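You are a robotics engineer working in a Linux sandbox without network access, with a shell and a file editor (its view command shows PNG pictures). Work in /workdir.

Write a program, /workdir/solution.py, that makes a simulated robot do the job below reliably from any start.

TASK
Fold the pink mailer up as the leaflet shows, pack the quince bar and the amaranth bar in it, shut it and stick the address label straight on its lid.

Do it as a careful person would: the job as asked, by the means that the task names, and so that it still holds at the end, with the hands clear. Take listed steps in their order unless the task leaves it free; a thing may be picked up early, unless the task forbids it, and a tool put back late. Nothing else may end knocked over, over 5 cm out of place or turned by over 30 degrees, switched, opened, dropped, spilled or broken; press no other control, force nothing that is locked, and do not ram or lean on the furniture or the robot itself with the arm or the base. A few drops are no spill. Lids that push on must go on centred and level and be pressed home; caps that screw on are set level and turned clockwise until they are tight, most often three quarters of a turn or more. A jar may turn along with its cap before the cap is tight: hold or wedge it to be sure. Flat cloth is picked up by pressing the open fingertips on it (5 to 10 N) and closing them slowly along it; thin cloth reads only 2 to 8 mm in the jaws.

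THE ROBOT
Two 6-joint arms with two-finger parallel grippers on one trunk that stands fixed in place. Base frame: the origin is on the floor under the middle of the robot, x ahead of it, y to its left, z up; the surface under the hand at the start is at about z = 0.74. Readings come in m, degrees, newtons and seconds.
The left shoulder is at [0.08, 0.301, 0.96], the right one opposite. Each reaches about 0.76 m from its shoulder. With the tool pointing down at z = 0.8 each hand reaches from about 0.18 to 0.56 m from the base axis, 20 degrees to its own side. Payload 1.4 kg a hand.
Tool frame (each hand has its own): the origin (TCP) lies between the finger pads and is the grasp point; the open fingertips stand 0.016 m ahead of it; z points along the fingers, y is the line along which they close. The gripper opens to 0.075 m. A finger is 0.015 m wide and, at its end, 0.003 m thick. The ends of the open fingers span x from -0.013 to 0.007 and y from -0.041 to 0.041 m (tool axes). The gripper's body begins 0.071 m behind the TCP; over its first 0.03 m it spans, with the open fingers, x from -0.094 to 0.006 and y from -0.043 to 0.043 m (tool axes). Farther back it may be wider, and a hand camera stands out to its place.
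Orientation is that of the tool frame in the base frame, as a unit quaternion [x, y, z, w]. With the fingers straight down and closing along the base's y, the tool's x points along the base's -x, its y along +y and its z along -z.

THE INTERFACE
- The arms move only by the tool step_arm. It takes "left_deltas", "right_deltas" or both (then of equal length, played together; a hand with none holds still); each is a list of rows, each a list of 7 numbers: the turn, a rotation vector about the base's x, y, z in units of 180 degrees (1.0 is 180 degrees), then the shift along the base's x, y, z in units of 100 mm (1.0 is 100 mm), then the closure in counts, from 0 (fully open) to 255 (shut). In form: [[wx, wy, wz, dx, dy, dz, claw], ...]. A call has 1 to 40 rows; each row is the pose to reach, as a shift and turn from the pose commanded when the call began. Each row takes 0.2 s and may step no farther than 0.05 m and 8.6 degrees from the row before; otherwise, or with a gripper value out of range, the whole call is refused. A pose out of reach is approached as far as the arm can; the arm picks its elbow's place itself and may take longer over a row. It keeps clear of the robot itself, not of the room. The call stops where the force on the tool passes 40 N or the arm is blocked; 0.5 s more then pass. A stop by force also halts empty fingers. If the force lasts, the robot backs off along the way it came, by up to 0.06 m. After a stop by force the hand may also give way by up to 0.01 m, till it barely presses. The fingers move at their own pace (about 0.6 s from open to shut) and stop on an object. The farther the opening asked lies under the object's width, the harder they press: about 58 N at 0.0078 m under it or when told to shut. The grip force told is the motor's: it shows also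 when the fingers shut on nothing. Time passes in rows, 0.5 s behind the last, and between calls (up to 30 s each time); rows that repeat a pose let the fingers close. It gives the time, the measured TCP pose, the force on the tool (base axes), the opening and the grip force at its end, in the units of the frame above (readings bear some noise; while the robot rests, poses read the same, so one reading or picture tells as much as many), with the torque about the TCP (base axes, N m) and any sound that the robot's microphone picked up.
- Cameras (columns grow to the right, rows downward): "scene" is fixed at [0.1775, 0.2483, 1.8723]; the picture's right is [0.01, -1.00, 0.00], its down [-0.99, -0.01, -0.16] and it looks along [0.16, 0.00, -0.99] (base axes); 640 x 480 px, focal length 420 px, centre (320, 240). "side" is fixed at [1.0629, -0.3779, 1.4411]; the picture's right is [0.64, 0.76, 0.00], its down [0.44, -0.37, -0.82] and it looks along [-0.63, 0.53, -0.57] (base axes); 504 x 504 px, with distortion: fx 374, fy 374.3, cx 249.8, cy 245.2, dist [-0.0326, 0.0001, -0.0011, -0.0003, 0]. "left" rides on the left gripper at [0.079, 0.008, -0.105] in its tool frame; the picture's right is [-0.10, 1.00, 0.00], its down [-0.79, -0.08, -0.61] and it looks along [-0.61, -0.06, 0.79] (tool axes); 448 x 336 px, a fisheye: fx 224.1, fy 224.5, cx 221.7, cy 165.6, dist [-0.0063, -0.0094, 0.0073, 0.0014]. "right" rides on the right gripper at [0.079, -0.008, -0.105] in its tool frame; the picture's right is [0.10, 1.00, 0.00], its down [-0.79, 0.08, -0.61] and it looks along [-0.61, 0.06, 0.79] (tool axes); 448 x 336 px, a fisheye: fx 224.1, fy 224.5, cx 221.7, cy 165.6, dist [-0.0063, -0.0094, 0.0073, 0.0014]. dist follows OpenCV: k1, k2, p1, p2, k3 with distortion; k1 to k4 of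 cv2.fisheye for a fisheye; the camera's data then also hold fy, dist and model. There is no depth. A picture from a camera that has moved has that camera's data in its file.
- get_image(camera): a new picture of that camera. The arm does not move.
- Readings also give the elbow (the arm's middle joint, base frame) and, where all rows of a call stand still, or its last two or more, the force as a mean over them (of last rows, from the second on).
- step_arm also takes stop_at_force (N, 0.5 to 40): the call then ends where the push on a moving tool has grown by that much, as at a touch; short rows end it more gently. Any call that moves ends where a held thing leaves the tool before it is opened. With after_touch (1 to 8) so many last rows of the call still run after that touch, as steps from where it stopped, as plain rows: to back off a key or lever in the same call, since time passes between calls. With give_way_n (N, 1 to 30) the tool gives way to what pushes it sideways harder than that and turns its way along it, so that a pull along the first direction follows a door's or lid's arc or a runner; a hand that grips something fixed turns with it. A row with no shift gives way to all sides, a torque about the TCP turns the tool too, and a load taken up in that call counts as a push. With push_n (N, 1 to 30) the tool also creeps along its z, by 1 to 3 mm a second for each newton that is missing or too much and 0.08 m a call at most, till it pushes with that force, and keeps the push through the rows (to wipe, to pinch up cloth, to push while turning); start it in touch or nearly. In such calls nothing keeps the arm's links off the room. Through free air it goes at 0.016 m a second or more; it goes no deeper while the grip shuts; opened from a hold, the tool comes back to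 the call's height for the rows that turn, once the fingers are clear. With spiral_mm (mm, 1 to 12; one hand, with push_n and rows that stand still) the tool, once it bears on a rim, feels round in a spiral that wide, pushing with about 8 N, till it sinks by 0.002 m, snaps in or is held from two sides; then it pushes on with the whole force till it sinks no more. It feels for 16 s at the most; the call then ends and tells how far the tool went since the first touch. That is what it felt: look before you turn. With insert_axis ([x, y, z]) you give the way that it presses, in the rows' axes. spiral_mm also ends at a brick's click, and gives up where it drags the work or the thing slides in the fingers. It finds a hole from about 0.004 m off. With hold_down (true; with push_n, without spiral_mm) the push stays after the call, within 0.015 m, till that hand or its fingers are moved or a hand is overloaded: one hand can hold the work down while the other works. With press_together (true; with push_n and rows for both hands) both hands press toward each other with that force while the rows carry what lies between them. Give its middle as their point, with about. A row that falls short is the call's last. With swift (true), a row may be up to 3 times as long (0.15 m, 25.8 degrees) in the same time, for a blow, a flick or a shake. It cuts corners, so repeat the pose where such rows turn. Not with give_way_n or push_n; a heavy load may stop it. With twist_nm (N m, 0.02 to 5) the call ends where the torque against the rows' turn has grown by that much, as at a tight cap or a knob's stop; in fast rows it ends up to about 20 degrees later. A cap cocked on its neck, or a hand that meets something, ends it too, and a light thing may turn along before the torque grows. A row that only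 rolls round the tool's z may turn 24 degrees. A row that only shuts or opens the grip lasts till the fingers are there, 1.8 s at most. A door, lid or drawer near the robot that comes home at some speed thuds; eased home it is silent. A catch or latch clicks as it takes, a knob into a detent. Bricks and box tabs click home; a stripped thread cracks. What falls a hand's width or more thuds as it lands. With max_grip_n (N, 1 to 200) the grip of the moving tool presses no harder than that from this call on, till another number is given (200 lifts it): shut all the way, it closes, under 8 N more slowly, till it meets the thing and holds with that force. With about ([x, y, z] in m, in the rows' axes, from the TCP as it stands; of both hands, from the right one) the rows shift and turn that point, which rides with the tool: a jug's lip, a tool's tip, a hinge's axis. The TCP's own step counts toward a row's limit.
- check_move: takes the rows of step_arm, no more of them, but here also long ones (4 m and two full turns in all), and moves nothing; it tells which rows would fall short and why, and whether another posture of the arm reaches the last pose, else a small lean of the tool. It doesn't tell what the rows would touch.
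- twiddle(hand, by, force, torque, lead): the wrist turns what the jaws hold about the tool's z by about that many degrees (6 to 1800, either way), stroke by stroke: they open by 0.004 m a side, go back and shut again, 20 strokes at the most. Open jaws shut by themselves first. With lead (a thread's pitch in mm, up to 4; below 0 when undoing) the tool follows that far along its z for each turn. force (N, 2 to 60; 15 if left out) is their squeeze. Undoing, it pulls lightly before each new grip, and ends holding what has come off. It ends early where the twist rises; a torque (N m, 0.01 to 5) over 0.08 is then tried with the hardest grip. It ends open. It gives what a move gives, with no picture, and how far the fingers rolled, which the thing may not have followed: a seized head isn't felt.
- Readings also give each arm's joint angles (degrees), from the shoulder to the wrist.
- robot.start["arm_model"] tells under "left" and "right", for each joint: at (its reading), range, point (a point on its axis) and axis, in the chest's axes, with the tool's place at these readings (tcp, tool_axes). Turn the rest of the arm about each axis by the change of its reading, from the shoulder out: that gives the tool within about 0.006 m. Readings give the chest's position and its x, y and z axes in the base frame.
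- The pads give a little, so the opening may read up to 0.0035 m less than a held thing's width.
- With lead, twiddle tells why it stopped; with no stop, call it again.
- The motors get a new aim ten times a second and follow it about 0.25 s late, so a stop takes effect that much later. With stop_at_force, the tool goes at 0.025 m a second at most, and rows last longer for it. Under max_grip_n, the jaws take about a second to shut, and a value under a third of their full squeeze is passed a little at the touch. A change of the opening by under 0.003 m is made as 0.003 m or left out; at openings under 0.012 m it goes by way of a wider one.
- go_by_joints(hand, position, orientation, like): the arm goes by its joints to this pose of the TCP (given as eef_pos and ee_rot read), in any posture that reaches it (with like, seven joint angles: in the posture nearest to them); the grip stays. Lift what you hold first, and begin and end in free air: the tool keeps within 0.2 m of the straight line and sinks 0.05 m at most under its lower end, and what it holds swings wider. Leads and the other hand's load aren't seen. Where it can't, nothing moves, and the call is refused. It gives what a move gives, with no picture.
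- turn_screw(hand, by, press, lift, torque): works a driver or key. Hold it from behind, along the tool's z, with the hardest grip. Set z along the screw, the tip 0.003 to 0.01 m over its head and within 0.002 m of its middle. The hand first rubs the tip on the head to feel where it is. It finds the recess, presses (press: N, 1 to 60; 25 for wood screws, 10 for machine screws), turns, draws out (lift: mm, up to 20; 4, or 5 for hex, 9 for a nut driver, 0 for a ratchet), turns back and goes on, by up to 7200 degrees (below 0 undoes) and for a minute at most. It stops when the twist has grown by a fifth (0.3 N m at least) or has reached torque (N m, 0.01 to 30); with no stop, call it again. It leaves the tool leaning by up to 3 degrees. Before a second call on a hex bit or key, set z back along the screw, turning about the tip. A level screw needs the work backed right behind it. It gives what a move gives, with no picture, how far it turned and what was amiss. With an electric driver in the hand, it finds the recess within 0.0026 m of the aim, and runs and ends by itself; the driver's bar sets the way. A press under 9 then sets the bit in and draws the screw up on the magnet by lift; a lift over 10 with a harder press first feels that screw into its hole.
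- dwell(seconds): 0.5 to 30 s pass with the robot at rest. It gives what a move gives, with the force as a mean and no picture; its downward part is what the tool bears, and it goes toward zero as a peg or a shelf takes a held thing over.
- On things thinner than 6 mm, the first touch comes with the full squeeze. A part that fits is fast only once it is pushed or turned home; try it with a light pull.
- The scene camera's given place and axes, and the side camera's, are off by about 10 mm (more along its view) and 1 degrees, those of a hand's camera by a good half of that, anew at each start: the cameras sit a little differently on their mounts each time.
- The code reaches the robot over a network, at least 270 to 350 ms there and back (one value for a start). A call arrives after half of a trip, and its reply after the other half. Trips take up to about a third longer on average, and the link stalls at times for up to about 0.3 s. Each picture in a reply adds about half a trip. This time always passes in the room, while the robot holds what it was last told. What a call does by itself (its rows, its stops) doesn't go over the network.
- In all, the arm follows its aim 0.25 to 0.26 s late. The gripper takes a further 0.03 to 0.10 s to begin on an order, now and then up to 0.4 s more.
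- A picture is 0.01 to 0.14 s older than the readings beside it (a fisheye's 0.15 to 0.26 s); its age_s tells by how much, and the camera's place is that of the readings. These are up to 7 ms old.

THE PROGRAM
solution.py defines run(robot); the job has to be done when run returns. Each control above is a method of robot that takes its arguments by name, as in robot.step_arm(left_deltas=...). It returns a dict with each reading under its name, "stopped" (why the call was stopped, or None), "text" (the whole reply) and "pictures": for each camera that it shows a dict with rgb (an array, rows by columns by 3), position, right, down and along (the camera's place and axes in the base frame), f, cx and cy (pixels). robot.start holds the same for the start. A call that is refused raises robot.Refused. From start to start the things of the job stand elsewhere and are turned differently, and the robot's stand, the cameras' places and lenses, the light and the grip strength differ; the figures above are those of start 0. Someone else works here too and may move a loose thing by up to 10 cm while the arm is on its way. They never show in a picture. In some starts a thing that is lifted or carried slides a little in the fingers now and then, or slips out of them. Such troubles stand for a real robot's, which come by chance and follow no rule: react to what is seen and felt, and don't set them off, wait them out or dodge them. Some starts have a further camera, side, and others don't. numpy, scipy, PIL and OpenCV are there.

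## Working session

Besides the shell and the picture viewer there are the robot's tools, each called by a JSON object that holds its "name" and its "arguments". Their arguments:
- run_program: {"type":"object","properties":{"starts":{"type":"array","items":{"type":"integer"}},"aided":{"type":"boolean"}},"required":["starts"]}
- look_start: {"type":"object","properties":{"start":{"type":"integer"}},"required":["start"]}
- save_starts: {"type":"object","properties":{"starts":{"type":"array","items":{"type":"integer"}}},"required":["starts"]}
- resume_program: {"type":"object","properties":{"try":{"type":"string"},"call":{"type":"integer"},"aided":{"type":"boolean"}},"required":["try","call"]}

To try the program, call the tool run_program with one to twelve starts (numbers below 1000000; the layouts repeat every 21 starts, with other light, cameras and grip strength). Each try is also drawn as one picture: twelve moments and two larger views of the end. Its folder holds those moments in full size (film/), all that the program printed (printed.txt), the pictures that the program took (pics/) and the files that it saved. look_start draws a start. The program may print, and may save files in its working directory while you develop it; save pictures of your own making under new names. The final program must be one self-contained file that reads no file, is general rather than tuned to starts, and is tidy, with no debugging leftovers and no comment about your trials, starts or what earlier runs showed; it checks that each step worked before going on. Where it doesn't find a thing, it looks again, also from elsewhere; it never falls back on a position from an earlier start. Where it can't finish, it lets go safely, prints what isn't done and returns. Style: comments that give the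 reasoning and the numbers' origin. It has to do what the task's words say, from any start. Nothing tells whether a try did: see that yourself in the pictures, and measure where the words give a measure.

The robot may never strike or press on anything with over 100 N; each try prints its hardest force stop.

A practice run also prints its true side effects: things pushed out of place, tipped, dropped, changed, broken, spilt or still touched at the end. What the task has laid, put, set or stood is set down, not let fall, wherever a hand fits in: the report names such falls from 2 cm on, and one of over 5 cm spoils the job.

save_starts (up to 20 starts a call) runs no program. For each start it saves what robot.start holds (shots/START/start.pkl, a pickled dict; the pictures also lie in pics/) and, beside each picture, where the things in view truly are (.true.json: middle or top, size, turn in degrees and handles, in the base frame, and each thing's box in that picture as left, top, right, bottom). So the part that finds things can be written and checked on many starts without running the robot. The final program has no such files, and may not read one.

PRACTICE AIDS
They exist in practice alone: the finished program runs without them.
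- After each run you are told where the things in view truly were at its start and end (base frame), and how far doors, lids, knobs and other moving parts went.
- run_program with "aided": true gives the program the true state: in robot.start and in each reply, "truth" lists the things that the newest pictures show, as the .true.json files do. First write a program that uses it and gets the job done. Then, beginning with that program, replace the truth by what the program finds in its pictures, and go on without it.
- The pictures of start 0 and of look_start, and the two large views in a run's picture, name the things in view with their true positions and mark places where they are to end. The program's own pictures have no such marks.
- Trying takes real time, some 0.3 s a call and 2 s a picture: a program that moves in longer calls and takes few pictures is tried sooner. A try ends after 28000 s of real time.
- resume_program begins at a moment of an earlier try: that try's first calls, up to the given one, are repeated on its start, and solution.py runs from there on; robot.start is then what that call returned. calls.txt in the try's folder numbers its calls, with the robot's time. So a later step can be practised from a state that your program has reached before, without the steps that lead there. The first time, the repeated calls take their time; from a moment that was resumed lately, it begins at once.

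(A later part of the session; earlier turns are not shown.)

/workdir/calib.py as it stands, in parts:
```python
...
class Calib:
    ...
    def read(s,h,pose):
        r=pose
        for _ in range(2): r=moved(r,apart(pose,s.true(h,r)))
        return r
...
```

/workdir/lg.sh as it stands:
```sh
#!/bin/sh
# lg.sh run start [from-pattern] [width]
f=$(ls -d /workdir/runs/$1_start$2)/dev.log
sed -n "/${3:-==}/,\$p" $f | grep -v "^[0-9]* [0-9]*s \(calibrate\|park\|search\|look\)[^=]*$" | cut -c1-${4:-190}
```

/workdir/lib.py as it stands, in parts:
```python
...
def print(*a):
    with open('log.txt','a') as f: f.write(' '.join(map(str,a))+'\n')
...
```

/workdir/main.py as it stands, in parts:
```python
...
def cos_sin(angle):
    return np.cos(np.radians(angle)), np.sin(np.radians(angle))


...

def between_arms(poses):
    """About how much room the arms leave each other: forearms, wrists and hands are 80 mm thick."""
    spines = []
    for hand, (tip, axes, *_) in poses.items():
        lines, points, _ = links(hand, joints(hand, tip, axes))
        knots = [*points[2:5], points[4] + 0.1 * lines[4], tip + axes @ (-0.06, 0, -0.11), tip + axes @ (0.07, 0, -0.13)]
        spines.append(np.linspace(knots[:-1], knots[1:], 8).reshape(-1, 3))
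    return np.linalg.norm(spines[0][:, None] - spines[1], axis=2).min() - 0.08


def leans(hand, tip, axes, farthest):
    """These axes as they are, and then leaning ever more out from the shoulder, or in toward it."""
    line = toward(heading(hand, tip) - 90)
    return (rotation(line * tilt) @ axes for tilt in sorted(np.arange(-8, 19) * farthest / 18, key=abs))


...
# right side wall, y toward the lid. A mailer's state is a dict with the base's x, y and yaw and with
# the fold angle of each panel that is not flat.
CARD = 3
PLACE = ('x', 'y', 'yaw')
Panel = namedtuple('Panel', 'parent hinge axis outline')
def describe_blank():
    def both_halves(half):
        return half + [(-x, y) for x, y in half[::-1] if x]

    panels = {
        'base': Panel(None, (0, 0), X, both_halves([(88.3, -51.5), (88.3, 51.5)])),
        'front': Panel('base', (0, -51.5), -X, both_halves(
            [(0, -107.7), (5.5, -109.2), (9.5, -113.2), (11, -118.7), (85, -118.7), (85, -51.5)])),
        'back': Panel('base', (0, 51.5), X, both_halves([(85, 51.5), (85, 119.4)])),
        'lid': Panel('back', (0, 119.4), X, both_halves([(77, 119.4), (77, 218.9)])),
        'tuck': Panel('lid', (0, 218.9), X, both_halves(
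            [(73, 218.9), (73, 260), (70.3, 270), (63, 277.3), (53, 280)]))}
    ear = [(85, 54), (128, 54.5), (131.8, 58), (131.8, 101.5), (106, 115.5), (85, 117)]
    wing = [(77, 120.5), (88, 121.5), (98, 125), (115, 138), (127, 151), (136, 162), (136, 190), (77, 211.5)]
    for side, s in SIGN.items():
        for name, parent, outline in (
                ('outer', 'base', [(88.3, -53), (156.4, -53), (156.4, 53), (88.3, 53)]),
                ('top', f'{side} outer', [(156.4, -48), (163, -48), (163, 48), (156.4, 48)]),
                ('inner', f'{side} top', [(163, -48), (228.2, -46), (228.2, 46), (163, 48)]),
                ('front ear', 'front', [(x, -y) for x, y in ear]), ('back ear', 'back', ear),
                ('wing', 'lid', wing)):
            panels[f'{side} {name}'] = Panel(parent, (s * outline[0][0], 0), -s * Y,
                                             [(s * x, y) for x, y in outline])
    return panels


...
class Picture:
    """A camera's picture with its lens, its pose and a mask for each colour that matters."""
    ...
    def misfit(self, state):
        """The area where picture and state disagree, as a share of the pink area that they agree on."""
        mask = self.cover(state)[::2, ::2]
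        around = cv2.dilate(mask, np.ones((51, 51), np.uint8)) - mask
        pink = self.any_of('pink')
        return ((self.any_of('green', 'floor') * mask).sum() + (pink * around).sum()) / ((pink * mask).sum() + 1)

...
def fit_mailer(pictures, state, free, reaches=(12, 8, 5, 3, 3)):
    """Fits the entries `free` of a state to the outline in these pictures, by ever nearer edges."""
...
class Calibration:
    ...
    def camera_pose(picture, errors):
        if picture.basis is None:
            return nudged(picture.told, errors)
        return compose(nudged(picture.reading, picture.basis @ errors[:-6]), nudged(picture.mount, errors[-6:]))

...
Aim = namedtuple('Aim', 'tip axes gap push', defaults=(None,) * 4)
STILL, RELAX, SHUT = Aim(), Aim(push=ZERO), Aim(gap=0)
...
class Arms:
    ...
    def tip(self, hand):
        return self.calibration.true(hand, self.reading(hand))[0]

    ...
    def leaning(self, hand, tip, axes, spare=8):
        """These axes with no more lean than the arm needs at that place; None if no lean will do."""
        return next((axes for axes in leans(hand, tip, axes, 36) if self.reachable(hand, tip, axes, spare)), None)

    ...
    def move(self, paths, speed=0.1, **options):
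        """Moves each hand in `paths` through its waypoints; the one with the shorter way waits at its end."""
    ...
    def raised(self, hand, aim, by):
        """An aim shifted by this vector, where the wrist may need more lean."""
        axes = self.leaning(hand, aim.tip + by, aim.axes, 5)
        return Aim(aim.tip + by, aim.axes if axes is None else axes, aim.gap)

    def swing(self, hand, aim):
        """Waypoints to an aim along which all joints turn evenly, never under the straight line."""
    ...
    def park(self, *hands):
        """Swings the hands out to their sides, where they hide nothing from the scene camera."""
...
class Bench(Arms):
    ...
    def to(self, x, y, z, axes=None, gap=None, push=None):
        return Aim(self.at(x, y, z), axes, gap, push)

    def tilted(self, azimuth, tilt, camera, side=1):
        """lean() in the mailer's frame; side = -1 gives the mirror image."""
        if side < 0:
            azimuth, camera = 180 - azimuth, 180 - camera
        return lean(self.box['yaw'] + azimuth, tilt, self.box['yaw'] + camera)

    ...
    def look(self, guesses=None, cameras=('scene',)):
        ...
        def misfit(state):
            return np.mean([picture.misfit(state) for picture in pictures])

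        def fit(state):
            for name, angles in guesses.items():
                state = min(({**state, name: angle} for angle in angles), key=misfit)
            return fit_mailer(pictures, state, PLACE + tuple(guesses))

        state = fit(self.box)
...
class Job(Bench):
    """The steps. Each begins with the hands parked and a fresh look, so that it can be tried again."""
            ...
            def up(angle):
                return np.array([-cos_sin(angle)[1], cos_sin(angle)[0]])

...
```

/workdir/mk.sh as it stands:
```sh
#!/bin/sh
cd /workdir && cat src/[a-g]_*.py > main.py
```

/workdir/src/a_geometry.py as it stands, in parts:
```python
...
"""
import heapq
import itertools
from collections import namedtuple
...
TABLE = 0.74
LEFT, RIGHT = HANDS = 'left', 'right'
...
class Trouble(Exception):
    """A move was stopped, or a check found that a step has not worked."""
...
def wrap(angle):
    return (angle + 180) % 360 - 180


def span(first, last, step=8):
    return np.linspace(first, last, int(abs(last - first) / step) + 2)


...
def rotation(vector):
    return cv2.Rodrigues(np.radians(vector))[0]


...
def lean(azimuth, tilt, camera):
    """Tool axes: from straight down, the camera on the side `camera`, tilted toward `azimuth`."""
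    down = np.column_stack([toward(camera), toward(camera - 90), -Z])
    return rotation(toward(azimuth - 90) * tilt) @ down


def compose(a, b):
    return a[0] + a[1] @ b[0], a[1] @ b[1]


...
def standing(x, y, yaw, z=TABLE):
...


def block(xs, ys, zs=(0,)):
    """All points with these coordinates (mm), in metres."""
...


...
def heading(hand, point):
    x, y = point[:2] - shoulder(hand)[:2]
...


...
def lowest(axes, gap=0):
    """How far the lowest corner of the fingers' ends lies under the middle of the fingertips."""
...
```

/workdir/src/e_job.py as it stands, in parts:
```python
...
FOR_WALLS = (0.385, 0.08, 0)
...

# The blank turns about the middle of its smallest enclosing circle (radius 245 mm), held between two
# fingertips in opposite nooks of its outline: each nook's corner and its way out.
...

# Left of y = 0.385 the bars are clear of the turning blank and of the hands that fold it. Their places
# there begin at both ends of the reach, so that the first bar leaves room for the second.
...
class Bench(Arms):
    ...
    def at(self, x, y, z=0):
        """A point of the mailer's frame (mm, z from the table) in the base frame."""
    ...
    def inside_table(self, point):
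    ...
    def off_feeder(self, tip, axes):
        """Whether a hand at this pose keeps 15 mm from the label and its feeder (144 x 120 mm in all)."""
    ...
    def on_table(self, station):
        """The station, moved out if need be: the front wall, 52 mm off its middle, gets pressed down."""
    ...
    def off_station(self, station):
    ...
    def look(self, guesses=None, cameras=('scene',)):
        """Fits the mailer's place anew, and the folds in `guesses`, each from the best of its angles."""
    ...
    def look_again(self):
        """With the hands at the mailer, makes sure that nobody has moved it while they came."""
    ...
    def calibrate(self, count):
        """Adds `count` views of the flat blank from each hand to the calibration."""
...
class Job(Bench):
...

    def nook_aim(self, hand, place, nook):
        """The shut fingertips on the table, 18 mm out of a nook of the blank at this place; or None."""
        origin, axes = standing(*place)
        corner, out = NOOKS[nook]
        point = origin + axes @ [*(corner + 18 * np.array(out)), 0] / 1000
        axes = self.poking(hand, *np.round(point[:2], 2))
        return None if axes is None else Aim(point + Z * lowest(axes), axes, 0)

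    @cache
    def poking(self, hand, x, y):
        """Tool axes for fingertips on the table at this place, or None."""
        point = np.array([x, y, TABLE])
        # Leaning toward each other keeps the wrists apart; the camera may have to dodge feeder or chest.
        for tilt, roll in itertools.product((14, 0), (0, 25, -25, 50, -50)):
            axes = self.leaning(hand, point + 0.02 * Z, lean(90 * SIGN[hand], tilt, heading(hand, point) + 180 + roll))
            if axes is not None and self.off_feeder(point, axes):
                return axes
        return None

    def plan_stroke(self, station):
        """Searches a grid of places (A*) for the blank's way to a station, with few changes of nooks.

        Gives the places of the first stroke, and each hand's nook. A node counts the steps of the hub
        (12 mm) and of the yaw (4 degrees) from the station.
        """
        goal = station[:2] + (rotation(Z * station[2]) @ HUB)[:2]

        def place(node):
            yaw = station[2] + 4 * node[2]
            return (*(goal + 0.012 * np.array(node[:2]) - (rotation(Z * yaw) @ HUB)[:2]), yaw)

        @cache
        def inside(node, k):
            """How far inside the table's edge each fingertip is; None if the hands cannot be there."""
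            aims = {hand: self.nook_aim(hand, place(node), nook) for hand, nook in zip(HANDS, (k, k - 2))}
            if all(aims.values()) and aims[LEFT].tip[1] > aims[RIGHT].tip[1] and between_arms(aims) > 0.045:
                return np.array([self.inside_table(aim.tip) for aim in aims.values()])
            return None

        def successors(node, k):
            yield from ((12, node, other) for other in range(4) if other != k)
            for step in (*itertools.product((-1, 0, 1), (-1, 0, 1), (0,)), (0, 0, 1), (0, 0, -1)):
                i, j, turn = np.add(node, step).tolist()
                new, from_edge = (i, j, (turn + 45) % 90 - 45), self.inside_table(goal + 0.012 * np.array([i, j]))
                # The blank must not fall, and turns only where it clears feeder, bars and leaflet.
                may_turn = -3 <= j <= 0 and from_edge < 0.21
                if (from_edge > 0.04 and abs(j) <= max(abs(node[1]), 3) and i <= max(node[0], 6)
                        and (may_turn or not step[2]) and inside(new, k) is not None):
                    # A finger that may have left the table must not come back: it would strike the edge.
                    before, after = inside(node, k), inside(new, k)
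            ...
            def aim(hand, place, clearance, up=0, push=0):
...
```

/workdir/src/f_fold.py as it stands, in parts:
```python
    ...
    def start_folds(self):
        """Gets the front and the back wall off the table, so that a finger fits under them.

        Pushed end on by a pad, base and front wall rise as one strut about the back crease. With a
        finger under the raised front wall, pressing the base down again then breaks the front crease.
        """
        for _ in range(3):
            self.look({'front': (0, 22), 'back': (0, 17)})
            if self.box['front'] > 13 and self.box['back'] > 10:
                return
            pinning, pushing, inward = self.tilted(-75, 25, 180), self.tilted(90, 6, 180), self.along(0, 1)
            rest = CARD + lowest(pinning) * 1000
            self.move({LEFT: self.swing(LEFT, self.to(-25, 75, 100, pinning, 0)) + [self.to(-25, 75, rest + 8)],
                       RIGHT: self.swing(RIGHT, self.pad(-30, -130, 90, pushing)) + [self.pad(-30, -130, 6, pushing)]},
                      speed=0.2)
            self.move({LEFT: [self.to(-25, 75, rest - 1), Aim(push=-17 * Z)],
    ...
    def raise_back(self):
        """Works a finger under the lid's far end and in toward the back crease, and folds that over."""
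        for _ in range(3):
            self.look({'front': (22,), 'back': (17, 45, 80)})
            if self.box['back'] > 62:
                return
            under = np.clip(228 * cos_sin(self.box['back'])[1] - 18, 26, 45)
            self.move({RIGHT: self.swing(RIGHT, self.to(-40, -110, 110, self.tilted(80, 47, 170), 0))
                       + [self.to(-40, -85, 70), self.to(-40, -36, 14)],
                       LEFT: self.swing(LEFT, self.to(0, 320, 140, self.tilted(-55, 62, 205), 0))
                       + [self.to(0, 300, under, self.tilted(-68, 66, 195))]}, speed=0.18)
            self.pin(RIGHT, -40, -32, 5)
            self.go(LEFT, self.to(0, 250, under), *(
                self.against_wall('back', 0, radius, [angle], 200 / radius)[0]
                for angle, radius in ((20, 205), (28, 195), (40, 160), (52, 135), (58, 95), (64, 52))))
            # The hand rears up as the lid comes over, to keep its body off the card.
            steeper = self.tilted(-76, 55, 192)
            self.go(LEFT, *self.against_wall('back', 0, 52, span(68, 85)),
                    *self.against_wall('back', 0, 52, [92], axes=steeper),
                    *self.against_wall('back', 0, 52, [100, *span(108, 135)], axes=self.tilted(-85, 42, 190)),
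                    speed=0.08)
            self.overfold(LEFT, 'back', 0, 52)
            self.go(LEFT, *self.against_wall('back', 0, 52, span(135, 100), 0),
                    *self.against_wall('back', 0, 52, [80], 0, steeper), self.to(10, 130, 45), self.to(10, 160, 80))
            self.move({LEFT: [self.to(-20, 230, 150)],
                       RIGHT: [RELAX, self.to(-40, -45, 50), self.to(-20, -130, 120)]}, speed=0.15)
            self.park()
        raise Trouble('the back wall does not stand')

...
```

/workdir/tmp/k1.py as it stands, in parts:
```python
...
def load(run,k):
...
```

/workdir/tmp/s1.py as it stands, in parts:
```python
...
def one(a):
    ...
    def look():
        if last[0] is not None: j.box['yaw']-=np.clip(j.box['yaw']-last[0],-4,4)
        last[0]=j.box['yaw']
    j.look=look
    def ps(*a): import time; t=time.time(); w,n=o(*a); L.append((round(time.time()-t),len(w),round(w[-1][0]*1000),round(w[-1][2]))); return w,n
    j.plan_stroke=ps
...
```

```bash
cd /workdir && python - <<'E'
p='src/e_job.py'; s=open(p).read()
old=s[s.index("# The blank turns about the middle"):s.index("# Left of y = 0.385")]
new='''# The blank turns about the middle of its smallest enclosing circle (radius 245 mm). It is slid by two
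# fingertips that press on it, at spots well inside its outline: they grip card better than the table does.
HUB = np.array([0, 0.045, 0])
SPOTS = np.vstack([block(span(-66, 66, 23), span(-92, 200, 23)), block((-140, -115, 115, 140), (-30, 0, 30))])

'''
s=s.replace(old,new)
old=s[s.index("    def nook_aim("):]
new='''    @cache
    def poking(self, hand, x, y):
        """The most upright tool axes for fingertips on the table at this place, or None."""
        point = np.array([x, y, TABLE])
        # The camera may have to dodge the feeder or the chest.
        for roll in (0, 25, -25, 50, -50) if self.inside_table(point) > 0.022 else ():
            axes = self.leaning(hand, point + 0.02 * Z, lean(0, 0, heading(hand, point) + 180 + roll))
            if axes is not None and self.off_feeder(point, axes):
                return axes
        return None

    def blank_way(self, station):
        """The blank's places on its way: it turns only near the station, clear of feeder, bars and robot."""
        first = np.array([*self.at(*HUB * 1000)[:2], self.box['yaw']])
        turn = wrap(station[2] - first[2])
        last = np.array([*compose(standing(*station), (HUB, np.eye(3)))[0][:2], first[2] + turn])
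        corners = [first, last + (0.015, -0.01, -turn), last + (0.015, -0.01, 0), last]
        if abs(turn) < 15:
            del corners[1:3]
        hubs = [hub for a, b in zip(corners, corners[1:])
                for hub in np.linspace(a, b, int(max(abs(b - a) / (0.012, 0.012, 4))) + 2)[1:]]
        return [(*(hub[:2] - (rotation(Z * hub[2]) @ HUB)[:2]), hub[2]) for hub in [first, *hubs]]

    def plan_stroke(self, way):
        """Each hand's aims on the blank, from the pair of spots that gets farthest along the way."""
        tips = np.array([SPOTS @ axes.T + origin for origin, axes in (standing(*place) for place in way)])
        cells = np.round(tips[..., :2] / 0.02) * 0.02
        axes = {hand: [[self.poking(hand, *cell) for cell in row] for row in cells] for hand in HANDS}
        left, right = (np.array([[0 if a is None else -a[2, 2] for a in row] for row in axes[hand]]) for hand in HANDS)
        upright = left[:, :, None] * right[:, None, :]
        # Side by side, the hands need 0.15 m. Of equal pairs, the wider and more upright one is best.
        width = tips[:, :, None, 1] - tips[:, None, :, 1]
        possible = np.cumprod((upright > 0) & (width > 0.15), axis=0)
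        pair = np.unravel_index((possible * (upright + 0.3 * np.minimum(width, 0.24))).sum(0).argmax(), width.shape[1:])
        count = possible[:, pair[0], pair[1]].sum()
        if count < 2:
            raise Trouble('the hands cannot reach the blank')
        return {hand: [Aim(tips[k, spot] + Z * (CARD / 1000 + lowest(axes[hand][k][spot])), axes[hand][k][spot], 0)
                       for k in range(count)] for hand, spot in zip(HANDS, pair)}

    def bring_blank(self):
        """Slides and turns the flat blank to its first station, and calibrates there more finely."""
        station = self.on_table(FOR_WALLS)
        for _ in range(10):
            self.look()
            if not self.off_station(station):
                return self.calibrate(8)
            way = self.blank_way(station)
            aims = self.plan_stroke(way)
            self.move({hand: self.swing(hand, self.raised(hand, first, 0.1 * Z)) + [Aim(first.tip + 0.01 * Z, first.axes)]
                       for hand, (first, *_) in aims.items()}, speed=0.2)
            self.look_again()
            self.move({hand: [aims[hand][0], Aim(push=-10 * Z), STILL] for hand in HANDS}, speed=0.015)
            # The stroke keeps the height at which the card was felt. As the push fades, the lag is made up.
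            felt = {hand: Z * (self.tip(hand) - aims[hand][0].tip) for hand in HANDS}
            self.move({hand: [Aim(aim.tip + felt[hand], aim.axes, push=-6 * Z) for aim in aims[hand]]
                       + [Aim(push=-3 * Z), RELAX, Aim(aims[hand][-1].tip + felt[hand] + 0.006 * Z)] for hand in HANDS},
                      speed=0.065)
            self.move({hand: [self.raised(hand, self.aim[hand], 0.1 * Z)] for hand in HANDS}, speed=0.15)
            self.park()
            self.box.update(zip(PLACE, way[len(aims[LEFT]) - 1]))
        raise Trouble('the blank does not come to its station')
'''
s=s.replace(old,new+'\n'); open(p,'w').write(s)
p='src/a_geometry.py'; s=open(p).read(); s=s.replace("import heapq\n",""); open(p,'w').write(s)
p='tmp/s1.py'; s=open(p).read()
s=s.replace("w,n=o(*a); L.append((round(time.time()-t),len(w),round(w[-1][0]*1000),round(w[-1][2]))); return w,n","n=o(*a); w=a[0][:len(n[LEFT])]; L.append((round(time.time()-t),len(w),round(w[-1][0]*1000),round(w[-1][2]),round(max(np.degrees(np.arccos(-x.axes[2,2])) for h in HANDS for x in n[h])))); return n")
s=s.replace("j.box['yaw']-=np.clip(j.box['yaw']-last[0],-4,4)","j.box['yaw']-=np.clip(j.box['yaw']-last[0],-2,2)")
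open(p,'w').write(s)
E
./mk.sh; (time python tmp/s1.py) 2>&1 | cut -c1-150
```

```text
0 260 63 [(4,24,385,0,16)] {'r elbow': 22}
1 310 -83 [(6,36,385,0,26)] {'l elbow': 30,'hands': 16,'r elbow': 26}
2 260 -68 [(5,31,385,0,8)] {'l elbow': 25,'r elbow': 27}
3 260 -112 [(7,40,388,-15,36),(0,9,385,0,0)] {'l elbow': 21,'l table': 2,'hands': 13,'r elbow': 25}
4 260 142 [(5,39,426,36,20),(0,14,385,0,0)] {'r elbow': 22,'l elbow': 38}
5 310 89 [(3,25,409,12,26),(0,5,385,0,0)] {'r elbow': 22,'l elbow': 32}
6 260 -137 [(6,37,369,-43,20),(0,16,385,0,0)] {'l elbow': 26,'hands': 8,'r elbow': 26}
7 210 112 [(5,42,412,15,4),(0,9,385,0,0)] {'hands': 15,'r elbow': 33}
8 310 -25 [(4,17,385,0,0)] {}
9 210 -71 [(4,23,385,0,2)] {'l elbow': 32,'r elbow': 29}
10 260 1 [(6,17,385,0,0)] {}
11 310 158 [(5,33,441,67,36),(0,22,385,0,18)] {'l elbow': 27,'r elbow': 24,'r table': 3}
12 210 165 [(5,30,442,71,8),(0,23,385,0,4)] {'r elbow': 22,'hands': 19}
13 310 -180 [(6,36,445,-262,14),(0,24,409,-348,30),(0,5,385,-360,0)] {'r elbow': 22,'l elbow': 28,'hands': 23}
14 260 170 [(5,32,444,79,12),(0,25,385,0,16)] {'r elbow': 25,'hands': 10}
15 210 15 [(4,17,385,0,0)] {}
16 310 44 [(6,36,385,0,2)] {'r elbow': 26}
17 360 136 [(6,39,468,43,36),(0,16,422,0,16)] {'r elbow': 22,'l elbow': 23,'hands': 26}
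18 260 -82 [(7,39,385,0,20)] {'l elbow': 22,'hands': 20,'r elbow': 26}
19 310 -63 [(5,27,385,0,16)] {'l elbow': 28,'r elbow': 25}
20 210 -102 [(5,39,385,0,24)] {'l elbow': 22,'r elbow': 22}
17 360 -175 [(7,38,392,-88,36),(0,27,422,0,36)] {'l elbow': 22,'l table': -1,'hands': 2,'r elbow': 21}
17 360 -150 [(7,34,394,-75,32),(0,24,422,0,32)] {'r elbow': 21,'l elbow': 21,'hands': 8}
17 360 -125 [(7,27,394,-74,24),(0,24,422,0,28)] {'r elbow': 22,'l elbow': 26,'hands': 5}
17 360 -100 [(8,35,425,-15,36),(0,9,422,0,0)] {'r elbow': 26,'l elbow': 26,'l table': 3,'hands': 12}
17 360 -75 [(7,32,422,0,30)] {'r elbow': 26,'l elbow': 23,'hands': 8}
17 360 -50 [(6,25,422,0,22)] {'r elbow': 32,'l elbow': 30}
17 360 -25 [(5,18,422,0,6)] {'l elbow': 21,'r elbow': 36}
17 360 0 [(5,9,422,0,0)] {'r elbow': 33,'l elbow': 46}
17 360 25 [(4,18,422,0,6)] {'r elbow': 26}
17 360 50 [(4,25,422,0,20)] {'r elbow': 26}
17 360 75 [(5,30,437,0,24),(0,3,422,0,0)] {'r elbow': 23,'hands': 13,'l elbow': 40}
17 360 100 [(5,36,446,12,36),(0,5,422,0,0)] {'r elbow': 22,'l elbow': 26,'hands': 27}
17 360 125 [(5,36,465,39,30),(0,15,422,0,14)] {'r elbow': 24,'l elbow': 26}
17 360 150 [(6,36,478,67,32),(0,22,422,0,28)] {'l elbow': 23,'r elbow': 22}
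17 360 175 [(6,33,480,107,16),(0,27,446,12,36),(0,5,422,0,0)] {'r elbow': 21,'l elbow': 24,'r table': -3,'hands': 11}
13 310 -150 [(6,36,359,-67,30),(0,22,385,0,10)] {'r elbow': 22,'l elbow': 22,'hands': 1}
13 310 -125 [(7,30,360,-62,18),(0,21,385,0,4)] {'r elbow': 23,'l elbow': 23,'hands': 2}
13 310 125 [(5,39,421,27,26),(0,12,385,0,0)] {'r elbow': 25,'l elbow': 32}
13 310 149 [(4,41,433,47,30),(0,17,385,0,4)] {'r elbow': 25,'l elbow': 29}

real	0m47.514s
user	1m32.623s
sys	0m0.365s
```

```bash
cd /workdir && sed -i 's/(width > 0.15)/(width > 0.19)/; s/the hands need 0.15 m/the hands need 0.19 m/; s/np.minimum(width, 0.24)/np.minimum(width, 0.26)/; s/if axes is not None and self.off_feeder(point, axes):/if axes is not None and axes[2, 2] < -0.91 and self.off_feeder(point, axes):/' src/e_job.py; ./mk.sh; (time python tmp/s1.py) 2>&1 | sed "s/'[lr] elbow': [0-9]*,\?//g" | cut -c1-110 | paste - - 
```

```text
0 260 63 [(6,24,385,0,16)] {}	1 310 -83 [(11,33,397,-4,24),(0,3,385,0,0)] {}
2 260 -68 [(7,31,385,0,8)] {}	3 260 -112 [(12,33,370,-42,14),(0,16,385,0,0)] {}
4 260 142 [(7,35,435,51,20),(0,18,385,0,4)] {}	5 310 89 [(6,22,418,23,24),(0,11,385,0,0)] {}
6 260 -137 [(10,32,360,-63,18),(0,21,385,0,2)] {}	7 210 112 [(8,38,423,31,18),(0,13,385,0,0)] {}
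8 310 -25 [(6,17,385,0,0)] {}	9 210 -71 [(6,23,385,0,2)] {}
10 260 1 [(11,17,385,0,0)] {}	11 310 158 [(8,23,443,107,10),(0,21,426,35,16),(0,14,385,0,0)] {}
12 210 165 [(7,26,445,86,4),(0,27,385,0,12)] {}	13 310 -180 [(11,33,442,-250,12),(0,21,426,-324,18),(0,14,385,-360,0)] {}
14 260 170 [(9,28,445,95,10),(0,20,421,27,2),(0,12,385,0,0)] {}	15 210 15 [(6,17,385,0,0)] {}
16 310 44 [(11,36,385,0,2)] {}	17 360 136 [(10,33,478,66,24),(0,17,446,11,20),(0,5,422,0,0)] {}
18 260 -82 [(12,36,397,-4,24),(0,3,385,0,0)] {}	19 310 -63 [(9,27,385,0,18)] {}
20 210 -102 [(8,29,377,-31,6),(0,13,385,0,0)] {}	17 360 -175 [(11,31,396,-115,22),(0,12,393,-78,16),(0,22,434,-4,24),(0,3,422,0,0)] {'hands': 19}
17 360 -150 [(11,29,392,-95,24),(0,19,414,-31,24),(0,13,422,0,4)] {'hands': 5}	17 360 -125 [(12,25,392,-82,22),(0,22,431,-8,24),(0,4,422,0,0)] {}
17 360 -100 [(13,26,403,-50,24),(0,18,422,0,10)] {'hands': 8}	17 360 -75 [(12,27,428,-12,24),(0,5,422,0,0)] {}
17 360 -50 [(11,25,422,0,24)] {}	17 360 -25 [(10,18,422,0,8)] {}
17 360 0 [(9,9,422,0,0)] {}	17 360 25 [(8,18,422,0,6)] {}
17 360 50 [(8,25,422,0,20)] {}	17 360 75 [(8,24,455,24,24),(0,11,422,0,4)] {}
17 360 100 [(8,29,465,38,22),(0,15,422,0,12)] {}	17 360 125 [(9,33,472,51,24),(0,18,422,0,22)] {}
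17 360 150 [(10,25,479,111,8),(0,21,465,39,24),(0,15,422,0,12)] {}	17 360 175 [(11,30,476,119,14),(0,20,472,51,24),(0,18,422,0,22)] {}
13 310 -150 [(10,29,355,-95,18),(0,20,380,-27,14),(0,12,385,0,0)] {}	13 310 -125 [(9,25,355,-82,18),(0,26,385,0,24)] {'hands': 27}
13 310 125 [(6,36,428,39,24),(0,15,385,0,0)] {}	13 310 149 [(6,32,445,82,24),(0,18,418,23,20),(0,11,385,0,0)] {}
	real	1m9.449s
user	2m13.931s	sys	0m0.399s
```

```bash
cd /workdir && python - <<'E'
p='src/a_geometry.py'; s=open(p).read()
old=s[s.index("def between_arms("):s.index("def leans(")]
s=s.replace(old,''); open(p,'w').write(s)
p='src/b_mailer.py'; s=open(p).read()
s=s.replace("'base': Panel(None, (0, 0), X,","'base': Panel(None, (0, 51.5), -X,")
s=s.replace("""# the fold angle of each panel that is not flat.
""","""# the fold angle of each panel that is not flat. The base has an angle too: while the back crease is
# only slightly bent, the lid's side may outweigh the base and rock it off the table.
""")
open(p,'w').write(s)
p='src/e_job.py'; s=open(p).read()
s=s.replace('''            for name, angles in guesses.items():
                state = min(({**state, name: angle} for angle in angles), key=misfit)
            return fit_mailer(pictures, state, PLACE + tuple(guesses))
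''','''            states = ({**state, 'base': 0, **dict(zip(guesses, angles))} for angles in itertools.product(*guesses.values()))
            return fit_mailer(pictures, min(states, key=misfit), PLACE + tuple(guesses))
''')
open(p,'w').write(s)
p='src/f_fold.py'; s=open(p).read()
s=s.replace("self.look({'front': (0, 22), 'back': (0, 17)})","self.look({'base': (0, 17), 'front': (0, 22), 'back': (0, 17)})")
s=s.replace("self.look({'front': (22,), 'back': (17, 45, 80)})","self.look({'base': (0, 17), 'front': (22,), 'back': (17, 45, 80)})")
s=s.replace("            under = np.clip(228 * cos_sin(self.box['back'])[1] - 18, 26, 45)\n","")
s=s.replace("self.to(0, 300, under,","self.to(0, 300, 28,").replace("self.to(0, 250, under)","self.to(0, 250, 28)")
s=s.replace("+ [self.to(-40, -85, 70), self.to(-40, -36, 14)],","+ [self.to(-40, -62, 95), self.to(-40, -36, 14)],").replace("self.to(-40, -110, 110, self.tilted(80, 47, 170), 0)","self.to(-40, -110, 135, self.tilted(80, 47, 170), 0)")
open(p,'w').write(s)
E
./mk.sh; ls runs/078_start0/pics | sed -n '1,400p' | grep scene | grep png | tr '\n' ' '; cat > tmp/v1.py <<'E'
import sys,pickle,glob,json,re; sys.path.insert(0,'/workdir')
from main import *
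from PIL import Image
def pic(run,n,cam,C):
    f=f'runs/{run}/pics/{n:03d}_{cam}'; j=f+'.json'
    if not glob.glob(j): j=f'runs/{run}/pics/000_{cam}.json'
    d=json.load(open(j)); d['rgb']=np.array(Image.open(f+'.png').convert('RGB')); p=Picture(d); p.pose=C.camera_pose(p,C.errors[cam]); return p
def job(run,n):
    j=Job.__new__(Job); j.__dict__.update(pickle.load(open(f'runs/{run}/state_{n}.pkl','rb'))); return j
E
ls runs/078_start0/pics | head; ls runs/078_start17/*.pkl;  ./lg.sh 078 17 "== start" 150 | grep -B1 "look" | head -12
```

```text
000_scene.png 002_scene.png 003_scene.png 036_scene.png 037_scene.png 038_scene.png 039_scene.png 040_scene.png 041_scene.png 042_scene.png 046_scene.png 057_scene.png 062_scene.png 072_scene.png 073_scene.png 118_scene.png 119_scene.png 136_scene.png 152_scene.png 174_scene.png 190_scene.png 206_scene.png 000_left.json
000_left.png
000_right.json
000_right.png
000_scene.json
000_scene.png
000_side.json
000_side.png
002_scene.json
002_scene.png
runs/078_start17/state_0.pkl
runs/078_start17/state_127.pkl
runs/078_start17/state_29.pkl
runs/078_start17/state_53.pkl
== start the folds (call 127)
   look {'x': 419, 'y': 87, 'yaw': 4, 'front': -4, 'back': -1} true (417, 91, 4) {'front': 1, 'back': 0}
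--
140 348s start_folds:1286 L[10,151,160]w0f3 box=(417,93,4,'tilt20')
   look {'x': 420, 'y': 88, 'yaw': 4, 'front': 49, 'back': -2} true (417, 93, 4, 'tilt20') {'front': 23, 'back': 20}
--
154 396s start_folds:1286 L[9,150,160]w0f3 box=(417,91,4,'tilt13')
   look {'x': 420, 'y': 87, 'yaw': 4, 'front': 39, 'back': -1} true (417, 91, 4, 'tilt13') {'front': 24, 'back': 13}
--
174 455s settle:771<back_off 
   look {'x': 420, 'y': 86, 'yaw': 4, 'front': 40, 'back': -1} true (417, 90, 4, 'tilt14') {'front': 24, 'back': 14}
--
```

```bash
cd /workdir && cat > tmp/v2.py <<'E'
import sys; sys.path.insert(0,'/workdir/tmp')
from v1 import *
for run,n,first in (('078_start0',95,118),('078_start17',127,0)):
    j=job(run,n); ns=sorted(int(f.split('/')[-1][:3]) for f in glob.glob(f'runs/{run}/pics/*_scene.png'))[-6:]; b=dict(j.box)
    for k in ns:
        j.box=dict(b); p=pic(run,k,'scene',j.calibration); j.picture=lambda c:p; j.look({'base': (0, 17), 'front': (0, 22), 'back': (0, 17)})
        print(run,k,{a:round(v*(1000 if a in 'xy' else 1)) for a,v in j.box.items()},round(p.misfit(j.box),3))
E
python tmp/v2.py; ./lg.sh 078 0 "== start" 150 | grep "look" | cut -c50-
```

```text
078_start0 119 {'x': 384, 'y': 85, 'yaw': 3, 'base': 1, 'front': -1, 'back': 0} 0.009
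078_start0 136 {'x': 385, 'y': 86, 'yaw': 3, 'base': 19, 'front': 25, 'back': 18} 0.008
078_start0 152 {'x': 384, 'y': 84, 'yaw': 3, 'base': 13, 'front': 24, 'back': 12} 0.009
078_start0 174 {'x': 384, 'y': 83, 'yaw': 3, 'base': 12, 'front': 23, 'back': 11} 0.009
078_start0 190 {'x': 383, 'y': 82, 'yaw': 3, 'base': 13, 'front': 23, 'back': 12} 0.009
078_start0 206 {'x': 383, 'y': 81, 'yaw': 3, 'base': 13, 'front': 22, 'back': 12} 0.009
078_start17 157 {'x': 419, 'y': 87, 'yaw': 4, 'base': 1, 'front': -1, 'back': 0} 0.011
078_start17 173 {'x': 419, 'y': 87, 'yaw': 4, 'base': 20, 'front': 23, 'back': 19} 0.009
078_start17 189 {'x': 419, 'y': 86, 'yaw': 4, 'base': 12, 'front': 24, 'back': 12} 0.009
078_start17 210 {'x': 419, 'y': 85, 'yaw': 4, 'base': 13, 'front': 24, 'back': 13} 0.009
078_start17 225 {'x': 419, 'y': 84, 'yaw': 4, 'base': 12, 'front': 24, 'back': 12} 0.01
078_start17 240 {'x': 419, 'y': 82, 'yaw': 4, 'base': 13, 'front': 23, 'back': 12} 0.01
 'back': -1} true (396, 80, 4) {'front': 0, 'back': 0}
, 'back': -2} true (395, 84, 4, 'tilt21') {'front': 24, 'back': 21}
, 'back': -1} true (395, 81, 4, 'tilt13') {'front': 24, 'back': 13}
, 'back': -1} true (395, 79, 3, 'tilt12') {'front': 25, 'back': 12}
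, 'back': -1} true (394, 78, 3, 'tilt13') {'front': 24, 'back': 13}
, 'back': -1} true (394, 77, 3, 'tilt13') {'front': 23, 'back': 13}
```

```bash
cd /workdir && echo '{"tries":2}' > cfg.json
```

```text
(no output)
```

{"name": "run_program", "arguments": {"starts": [4,13,2], "aided": true}}

```text
start 4: the program ran to its end; ended at 1125 s after 388 calls; force stops 1, the hardest at 45 N; side effects: none; picture: runs/079_start4/film.png
truly, at the start (base frame, m): pink mailer middle [0.437, 0.025, 0.741], turned 142.0 degrees; quince bar middle [0.43, 0.295, 0.75], turned -56.0 degrees; pink mailer inside top [0.434, 0.022, 0.743], turned 142.0 degrees; amaranth bar middle [0.327, 0.413, 0.749], turned 65.0 degrees; address label middle [0.48, -0.339, 0.815], turned -63.0 degrees; pink mailer right front ear middle [0.403, 0.158, 0.741], turned to -0.0 degrees (shut 90.0, open 0.0); pink mailer right lid wing middle [0.253, -0.046, 0.741], turned to 0.0 degrees (shut 90.0, open 0.0); pink mailer right inner wall middle [0.281, 0.145, 0.741], turned to -0.0 degrees (shut 90.0, open 0.0); pink mailer right wall top middle [0.31, 0.123, 0.741], turned to -0.0 degrees (shut 90.0, open 0.0); pink mailer right outer wall middle [0.34, 0.1, 0.741], turned to -0.0 degrees (shut 90.0, open 0.0); pink mailer right back ear middle [0.3, 0.025, 0.741], turned to 0.0 degrees (shut 90.0, open 0.0); pink mailer lid middle [0.333, -0.109, 0.741], turned to -0.0 degrees (shut 90.0, open 0.0); pink mailer tuck flap middle [0.284, -0.172, 0.741], turned to -0.0 degrees (shut 90.0, open 0.0); pink mailer back wall middle [0.385, -0.042, 0.741], turned to -0.0 degrees (shut 90.0, open 0.0); pink mailer front wall middle [0.489, 0.093, 0.741], turned to 0.0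 degrees (shut 90.0, open 0.0); pink mailer left lid wing middle [0.415, -0.171, 0.741], turned to 0.0 degrees (shut 90.0, open 0.0)
truly, at the end (base frame, m): pink mailer middle [0.416, 0.07, 0.741], turned -81.0 degrees; quince bar middle [0.412, 0.069, 0.753], turned -80.0 degrees; pink mailer inside top [0.42, 0.07, 0.743], turned -81.0 degrees; amaranth bar middle [0.412, 0.068, 0.772], turned -80.0 degrees; address label middle [0.48, -0.339, 0.815], turned -63.0 degrees; label feeder middle [0.518, -0.319, 0.777], turned -63.0 degrees
truly, parts that move: pink mailer right front ear turns from 90 (shut) to 0 (open) degrees: -0 at the start, -25.3 to 154.1 on the way, 89.4 at the end; pink mailer right lid wing turns from 90 (shut) to 0 (open) degrees: 0 at the start, -2.4 to 154 on the way, 91 at the end; pink mailer right inner wall turns from 90 (shut) to 0 (open) degrees: -0 at the start, -0.1 to 110.6 on the way, 85.6 at the end; pink mailer right wall top turns from 90 (shut) to 0 (open) degrees: -0 at the start, -0 to 99.3 on the way, 93.4 at the end; pink mailer right outer wall turns from 90 (shut) to 0 (open) degrees: -0 at the start, -0.1 to 90.4 on the way, 89.6 at the end; pink mailer right back ear turns from 90 (shut) to 0 (open) degrees: 0 at the start, -30.7 to 158.5 on the way, 89.5 at the end; pink mailer lid turns from 90 (shut) to 0 (open) degrees: -0 at the start, -6.5 to 91.5 on the way, 91.5 at the end; pink mailer tuck flap turns from 90 (shut) to 0 (open) degrees: -0 at the start, -0.7 to 124.9 on the way, 88.1 at the end
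Trouble while trying to shut the lid: stopped in row 4 (left hand): the force on the tool passed its limit at 45 N (the readings are from after the stop); the commanded pose is now the measured one
Trouble while trying to shut the lid: the lid does not stay shut
Not done: shut the lid; stick the label on

start 13: the program ran to its end; ended at 1325 s after 477 calls; force stops 0; side effects: none; picture: runs/079_start13/film.png
truly, at the start (base frame, m): pink mailer middle [0.492, -0.005, 0.741], turned -180.0 degrees; quince bar middle [0.555, 0.185, 0.75], turned 86.0 degrees; pink mailer inside top [0.492, -0.009, 0.743], turned -180.0 degrees; amaranth bar middle [0.488, 0.308, 0.749], turned 176.0 degrees; address label middle [0.418, -0.44, 0.815], turned -100.0 degrees; pink mailer right lid wing middle [0.391, -0.175, 0.741], turned to 0.0 degrees (shut 90.0, open 0.0); pink mailer right back ear middle [0.384, -0.09, 0.741], turned to 0.0 degrees (shut 90.0, open 0.0); pink mailer right inner wall middle [0.295, -0.006, 0.741], turned to -0.0 degrees (shut 90.0, open 0.0); pink mailer right wall top middle [0.332, -0.006, 0.741], turned to -0.0 degrees (shut 90.0, open 0.0); pink mailer right outer wall middle [0.369, -0.006, 0.741], turned to -0.0 degrees (shut 90.0, open 0.0); pink mailer lid middle [0.493, -0.175, 0.741], turned to -0.0 degrees (shut 90.0, open 0.0); pink mailer back wall middle [0.492, -0.091, 0.741], turned to -0.0 degrees (shut 90.0, open 0.0); pink mailer tuck flap middle [0.493, -0.255, 0.741], turned to -0.0 degrees (shut 90.0, open 0.0); pink mailer right front ear middle [0.383, 0.078, 0.741], turned to -0.0 degrees (shut 90.0, open 0.0); pink mailer left lid wing middle [0.595, -0.173, 0.741], turned to 0.0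 degrees (shut 90.0, open 0.0); pink mailer front wall middle [0.491, 0.08, 0.741], turned to 0.0 degrees (shut 90.0, open 0.0)
truly, at the end (base frame, m): pink mailer middle [0.41, 0.071, 0.741], turned -81.0 degrees; quince bar middle [0.406, 0.069, 0.753], turned 100.0 degrees; pink mailer inside top [0.414, 0.071, 0.743], turned -81.0 degrees; amaranth bar middle [0.407, 0.069, 0.772], turned 99.0 degrees; address label middle [0.416, 0.053, 0.809], turned -82.0 degrees; label feeder middle [0.46, -0.447, 0.777], turned -100.0 degrees
truly, parts that move: pink mailer right lid wing turns from 90 (shut) to 0 (open) degrees: 0 at the start, -2.7 to 151.9 on the way, 89.1 at the end; pink mailer right back ear turns from 90 (shut) to 0 (open) degrees: 0 at the start, -38.1 to 163.2 on the way, 89.7 at the end; pink mailer right inner wall turns from 90 (shut) to 0 (open) degrees: -0 at the start, -0.1 to 110.2 on the way, 85 at the end; pink mailer right wall top turns from 90 (shut) to 0 (open) degrees: -0 at the start, -0.1 to 98.2 on the way, 94.4 at the end; pink mailer right outer wall turns from 90 (shut) to 0 (open) degrees: -0 at the start, -0.1 to 90.4 on the way, 89.6 at the end; pink mailer lid turns from 90 (shut) to 0 (open) degrees: -0 at the start, -21 to 91.5 on the way, 91.4 at the end; pink mailer back wall turns from 90 (shut) to 0 (open) degrees: -0 at the start, -0.1 to 149.5 on the way, 91.1 at the end; pink mailer tuck flap turns from 90 (shut) to 0 (open) degrees: -0 at the start, -5.9 to 132 on the way, 88.2 at the end
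Trouble while trying to bring the blank within reach: the blank does not come to its station
The mailer is folded, packed, shut and labelled.

start 2: the program ran to its end; ended at 1221 s after 437 calls; force stops 0; side effects: none; picture: runs/079_start2/film.png
truly, at the start (base frame, m): pink mailer middle [0.375, -0.019, 0.741], turned -68.0 degrees; quince bar middle [0.354, 0.323, 0.75], turned 17.0 degrees; pink mailer inside top [0.378, -0.018, 0.743], turned -68.0 degrees; amaranth bar middle [0.543, 0.259, 0.749], turned -116.0 degrees; address label middle [0.458, -0.297, 0.815], turned -123.0 degrees; pink mailer front wall middle [0.296, -0.051, 0.741], turned to 0.0 degrees (shut 90.0, open 0.0); pink mailer right front ear middle [0.337, -0.15, 0.741], turned to -0.0 degrees (shut 90.0, open 0.0); pink mailer left inner wall middle [0.301, 0.163, 0.741], turned to -0.0 degrees (shut 90.0, open 0.0); pink mailer left wall top middle [0.315, 0.129, 0.741], turned to -0.0 degrees (shut 90.0, open 0.0); pink mailer right outer wall middle [0.421, -0.133, 0.741], turned to -0.0 degrees (shut 90.0, open 0.0); pink mailer left outer wall middle [0.329, 0.094, 0.741], turned to -0.0 degrees (shut 90.0, open 0.0); pink mailer right wall top middle [0.435, -0.167, 0.741], turned to -0.0 degrees (shut 90.0, open 0.0); pink mailer left back ear middle [0.412, 0.112, 0.741], turned to 0.0 degrees (shut 90.0, open 0.0); pink mailer left front ear middle [0.256, 0.049, 0.741], turned to -0.0 degrees (shut 90.0, open 0.0); pink mailer right inner wall middle [0.448, -0.201, 0.741], turned to -0.0 degrees (shut 90.0, open 0.0); pink mailer right back ear middle [0.493, -0.088, 0.741], turned to 0.0 degrees (shut 90.0, open 0.0)
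truly, at the end (base frame, m): pink mailer middle [0.399, 0.073, 0.741], turned -80.0 degrees; quince bar middle [0.399, 0.068, 0.753], turned -80.0 degrees; pink mailer inside top [0.403, 0.073, 0.743], turned -80.0 degrees; amaranth bar middle [0.4, 0.068, 0.772], turned 100.0 degrees; address label middle [0.4, 0.058, 0.809], turned -80.0 degrees; label feeder middle [0.494, -0.321, 0.777], turned -123.0 degrees
truly, parts that move: pink mailer front wall turns from 90 (shut) to 0 (open) degrees: 0 at the start, -0.4 to 145.3 on the way, 89.3 at the end; pink mailer right front ear turns from 90 (shut) to 0 (open) degrees: -0 at the start, -24.1 to 155.6 on the way, 89.5 at the end; pink mailer left inner wall turns from 90 (shut) to 0 (open) degrees: -0 at the start, -0 to 111.2 on the way, 98.4 at the end; pink mailer left wall top turns from 90 (shut) to 0 (open) degrees: -0 at the start, -11.8 to 91.8 on the way, 80.9 at the end; pink mailer right outer wall turns from 90 (shut) to 0 (open) degrees: -0 at the start, -0 to 90.4 on the way, 89.6 at the end; pink mailer left outer wall turns from 90 (shut) to 0 (open) degrees: -0 at the start, -0 to 90.5 on the way, 89.7 at the end; pink mailer right wall top turns from 90 (shut) to 0 (open) degrees: -0 at the start, -0 to 99.1 on the way, 94.1 at the end; pink mailer left back ear turns from 90 (shut) to 0 (open) degrees: 0 at the start, -24.7 to 153.1 on the way, 89.5 at the end
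Trouble while trying to shut the lid: the lid does not stay shut
The mailer is folded, packed, shut and labelled.
```

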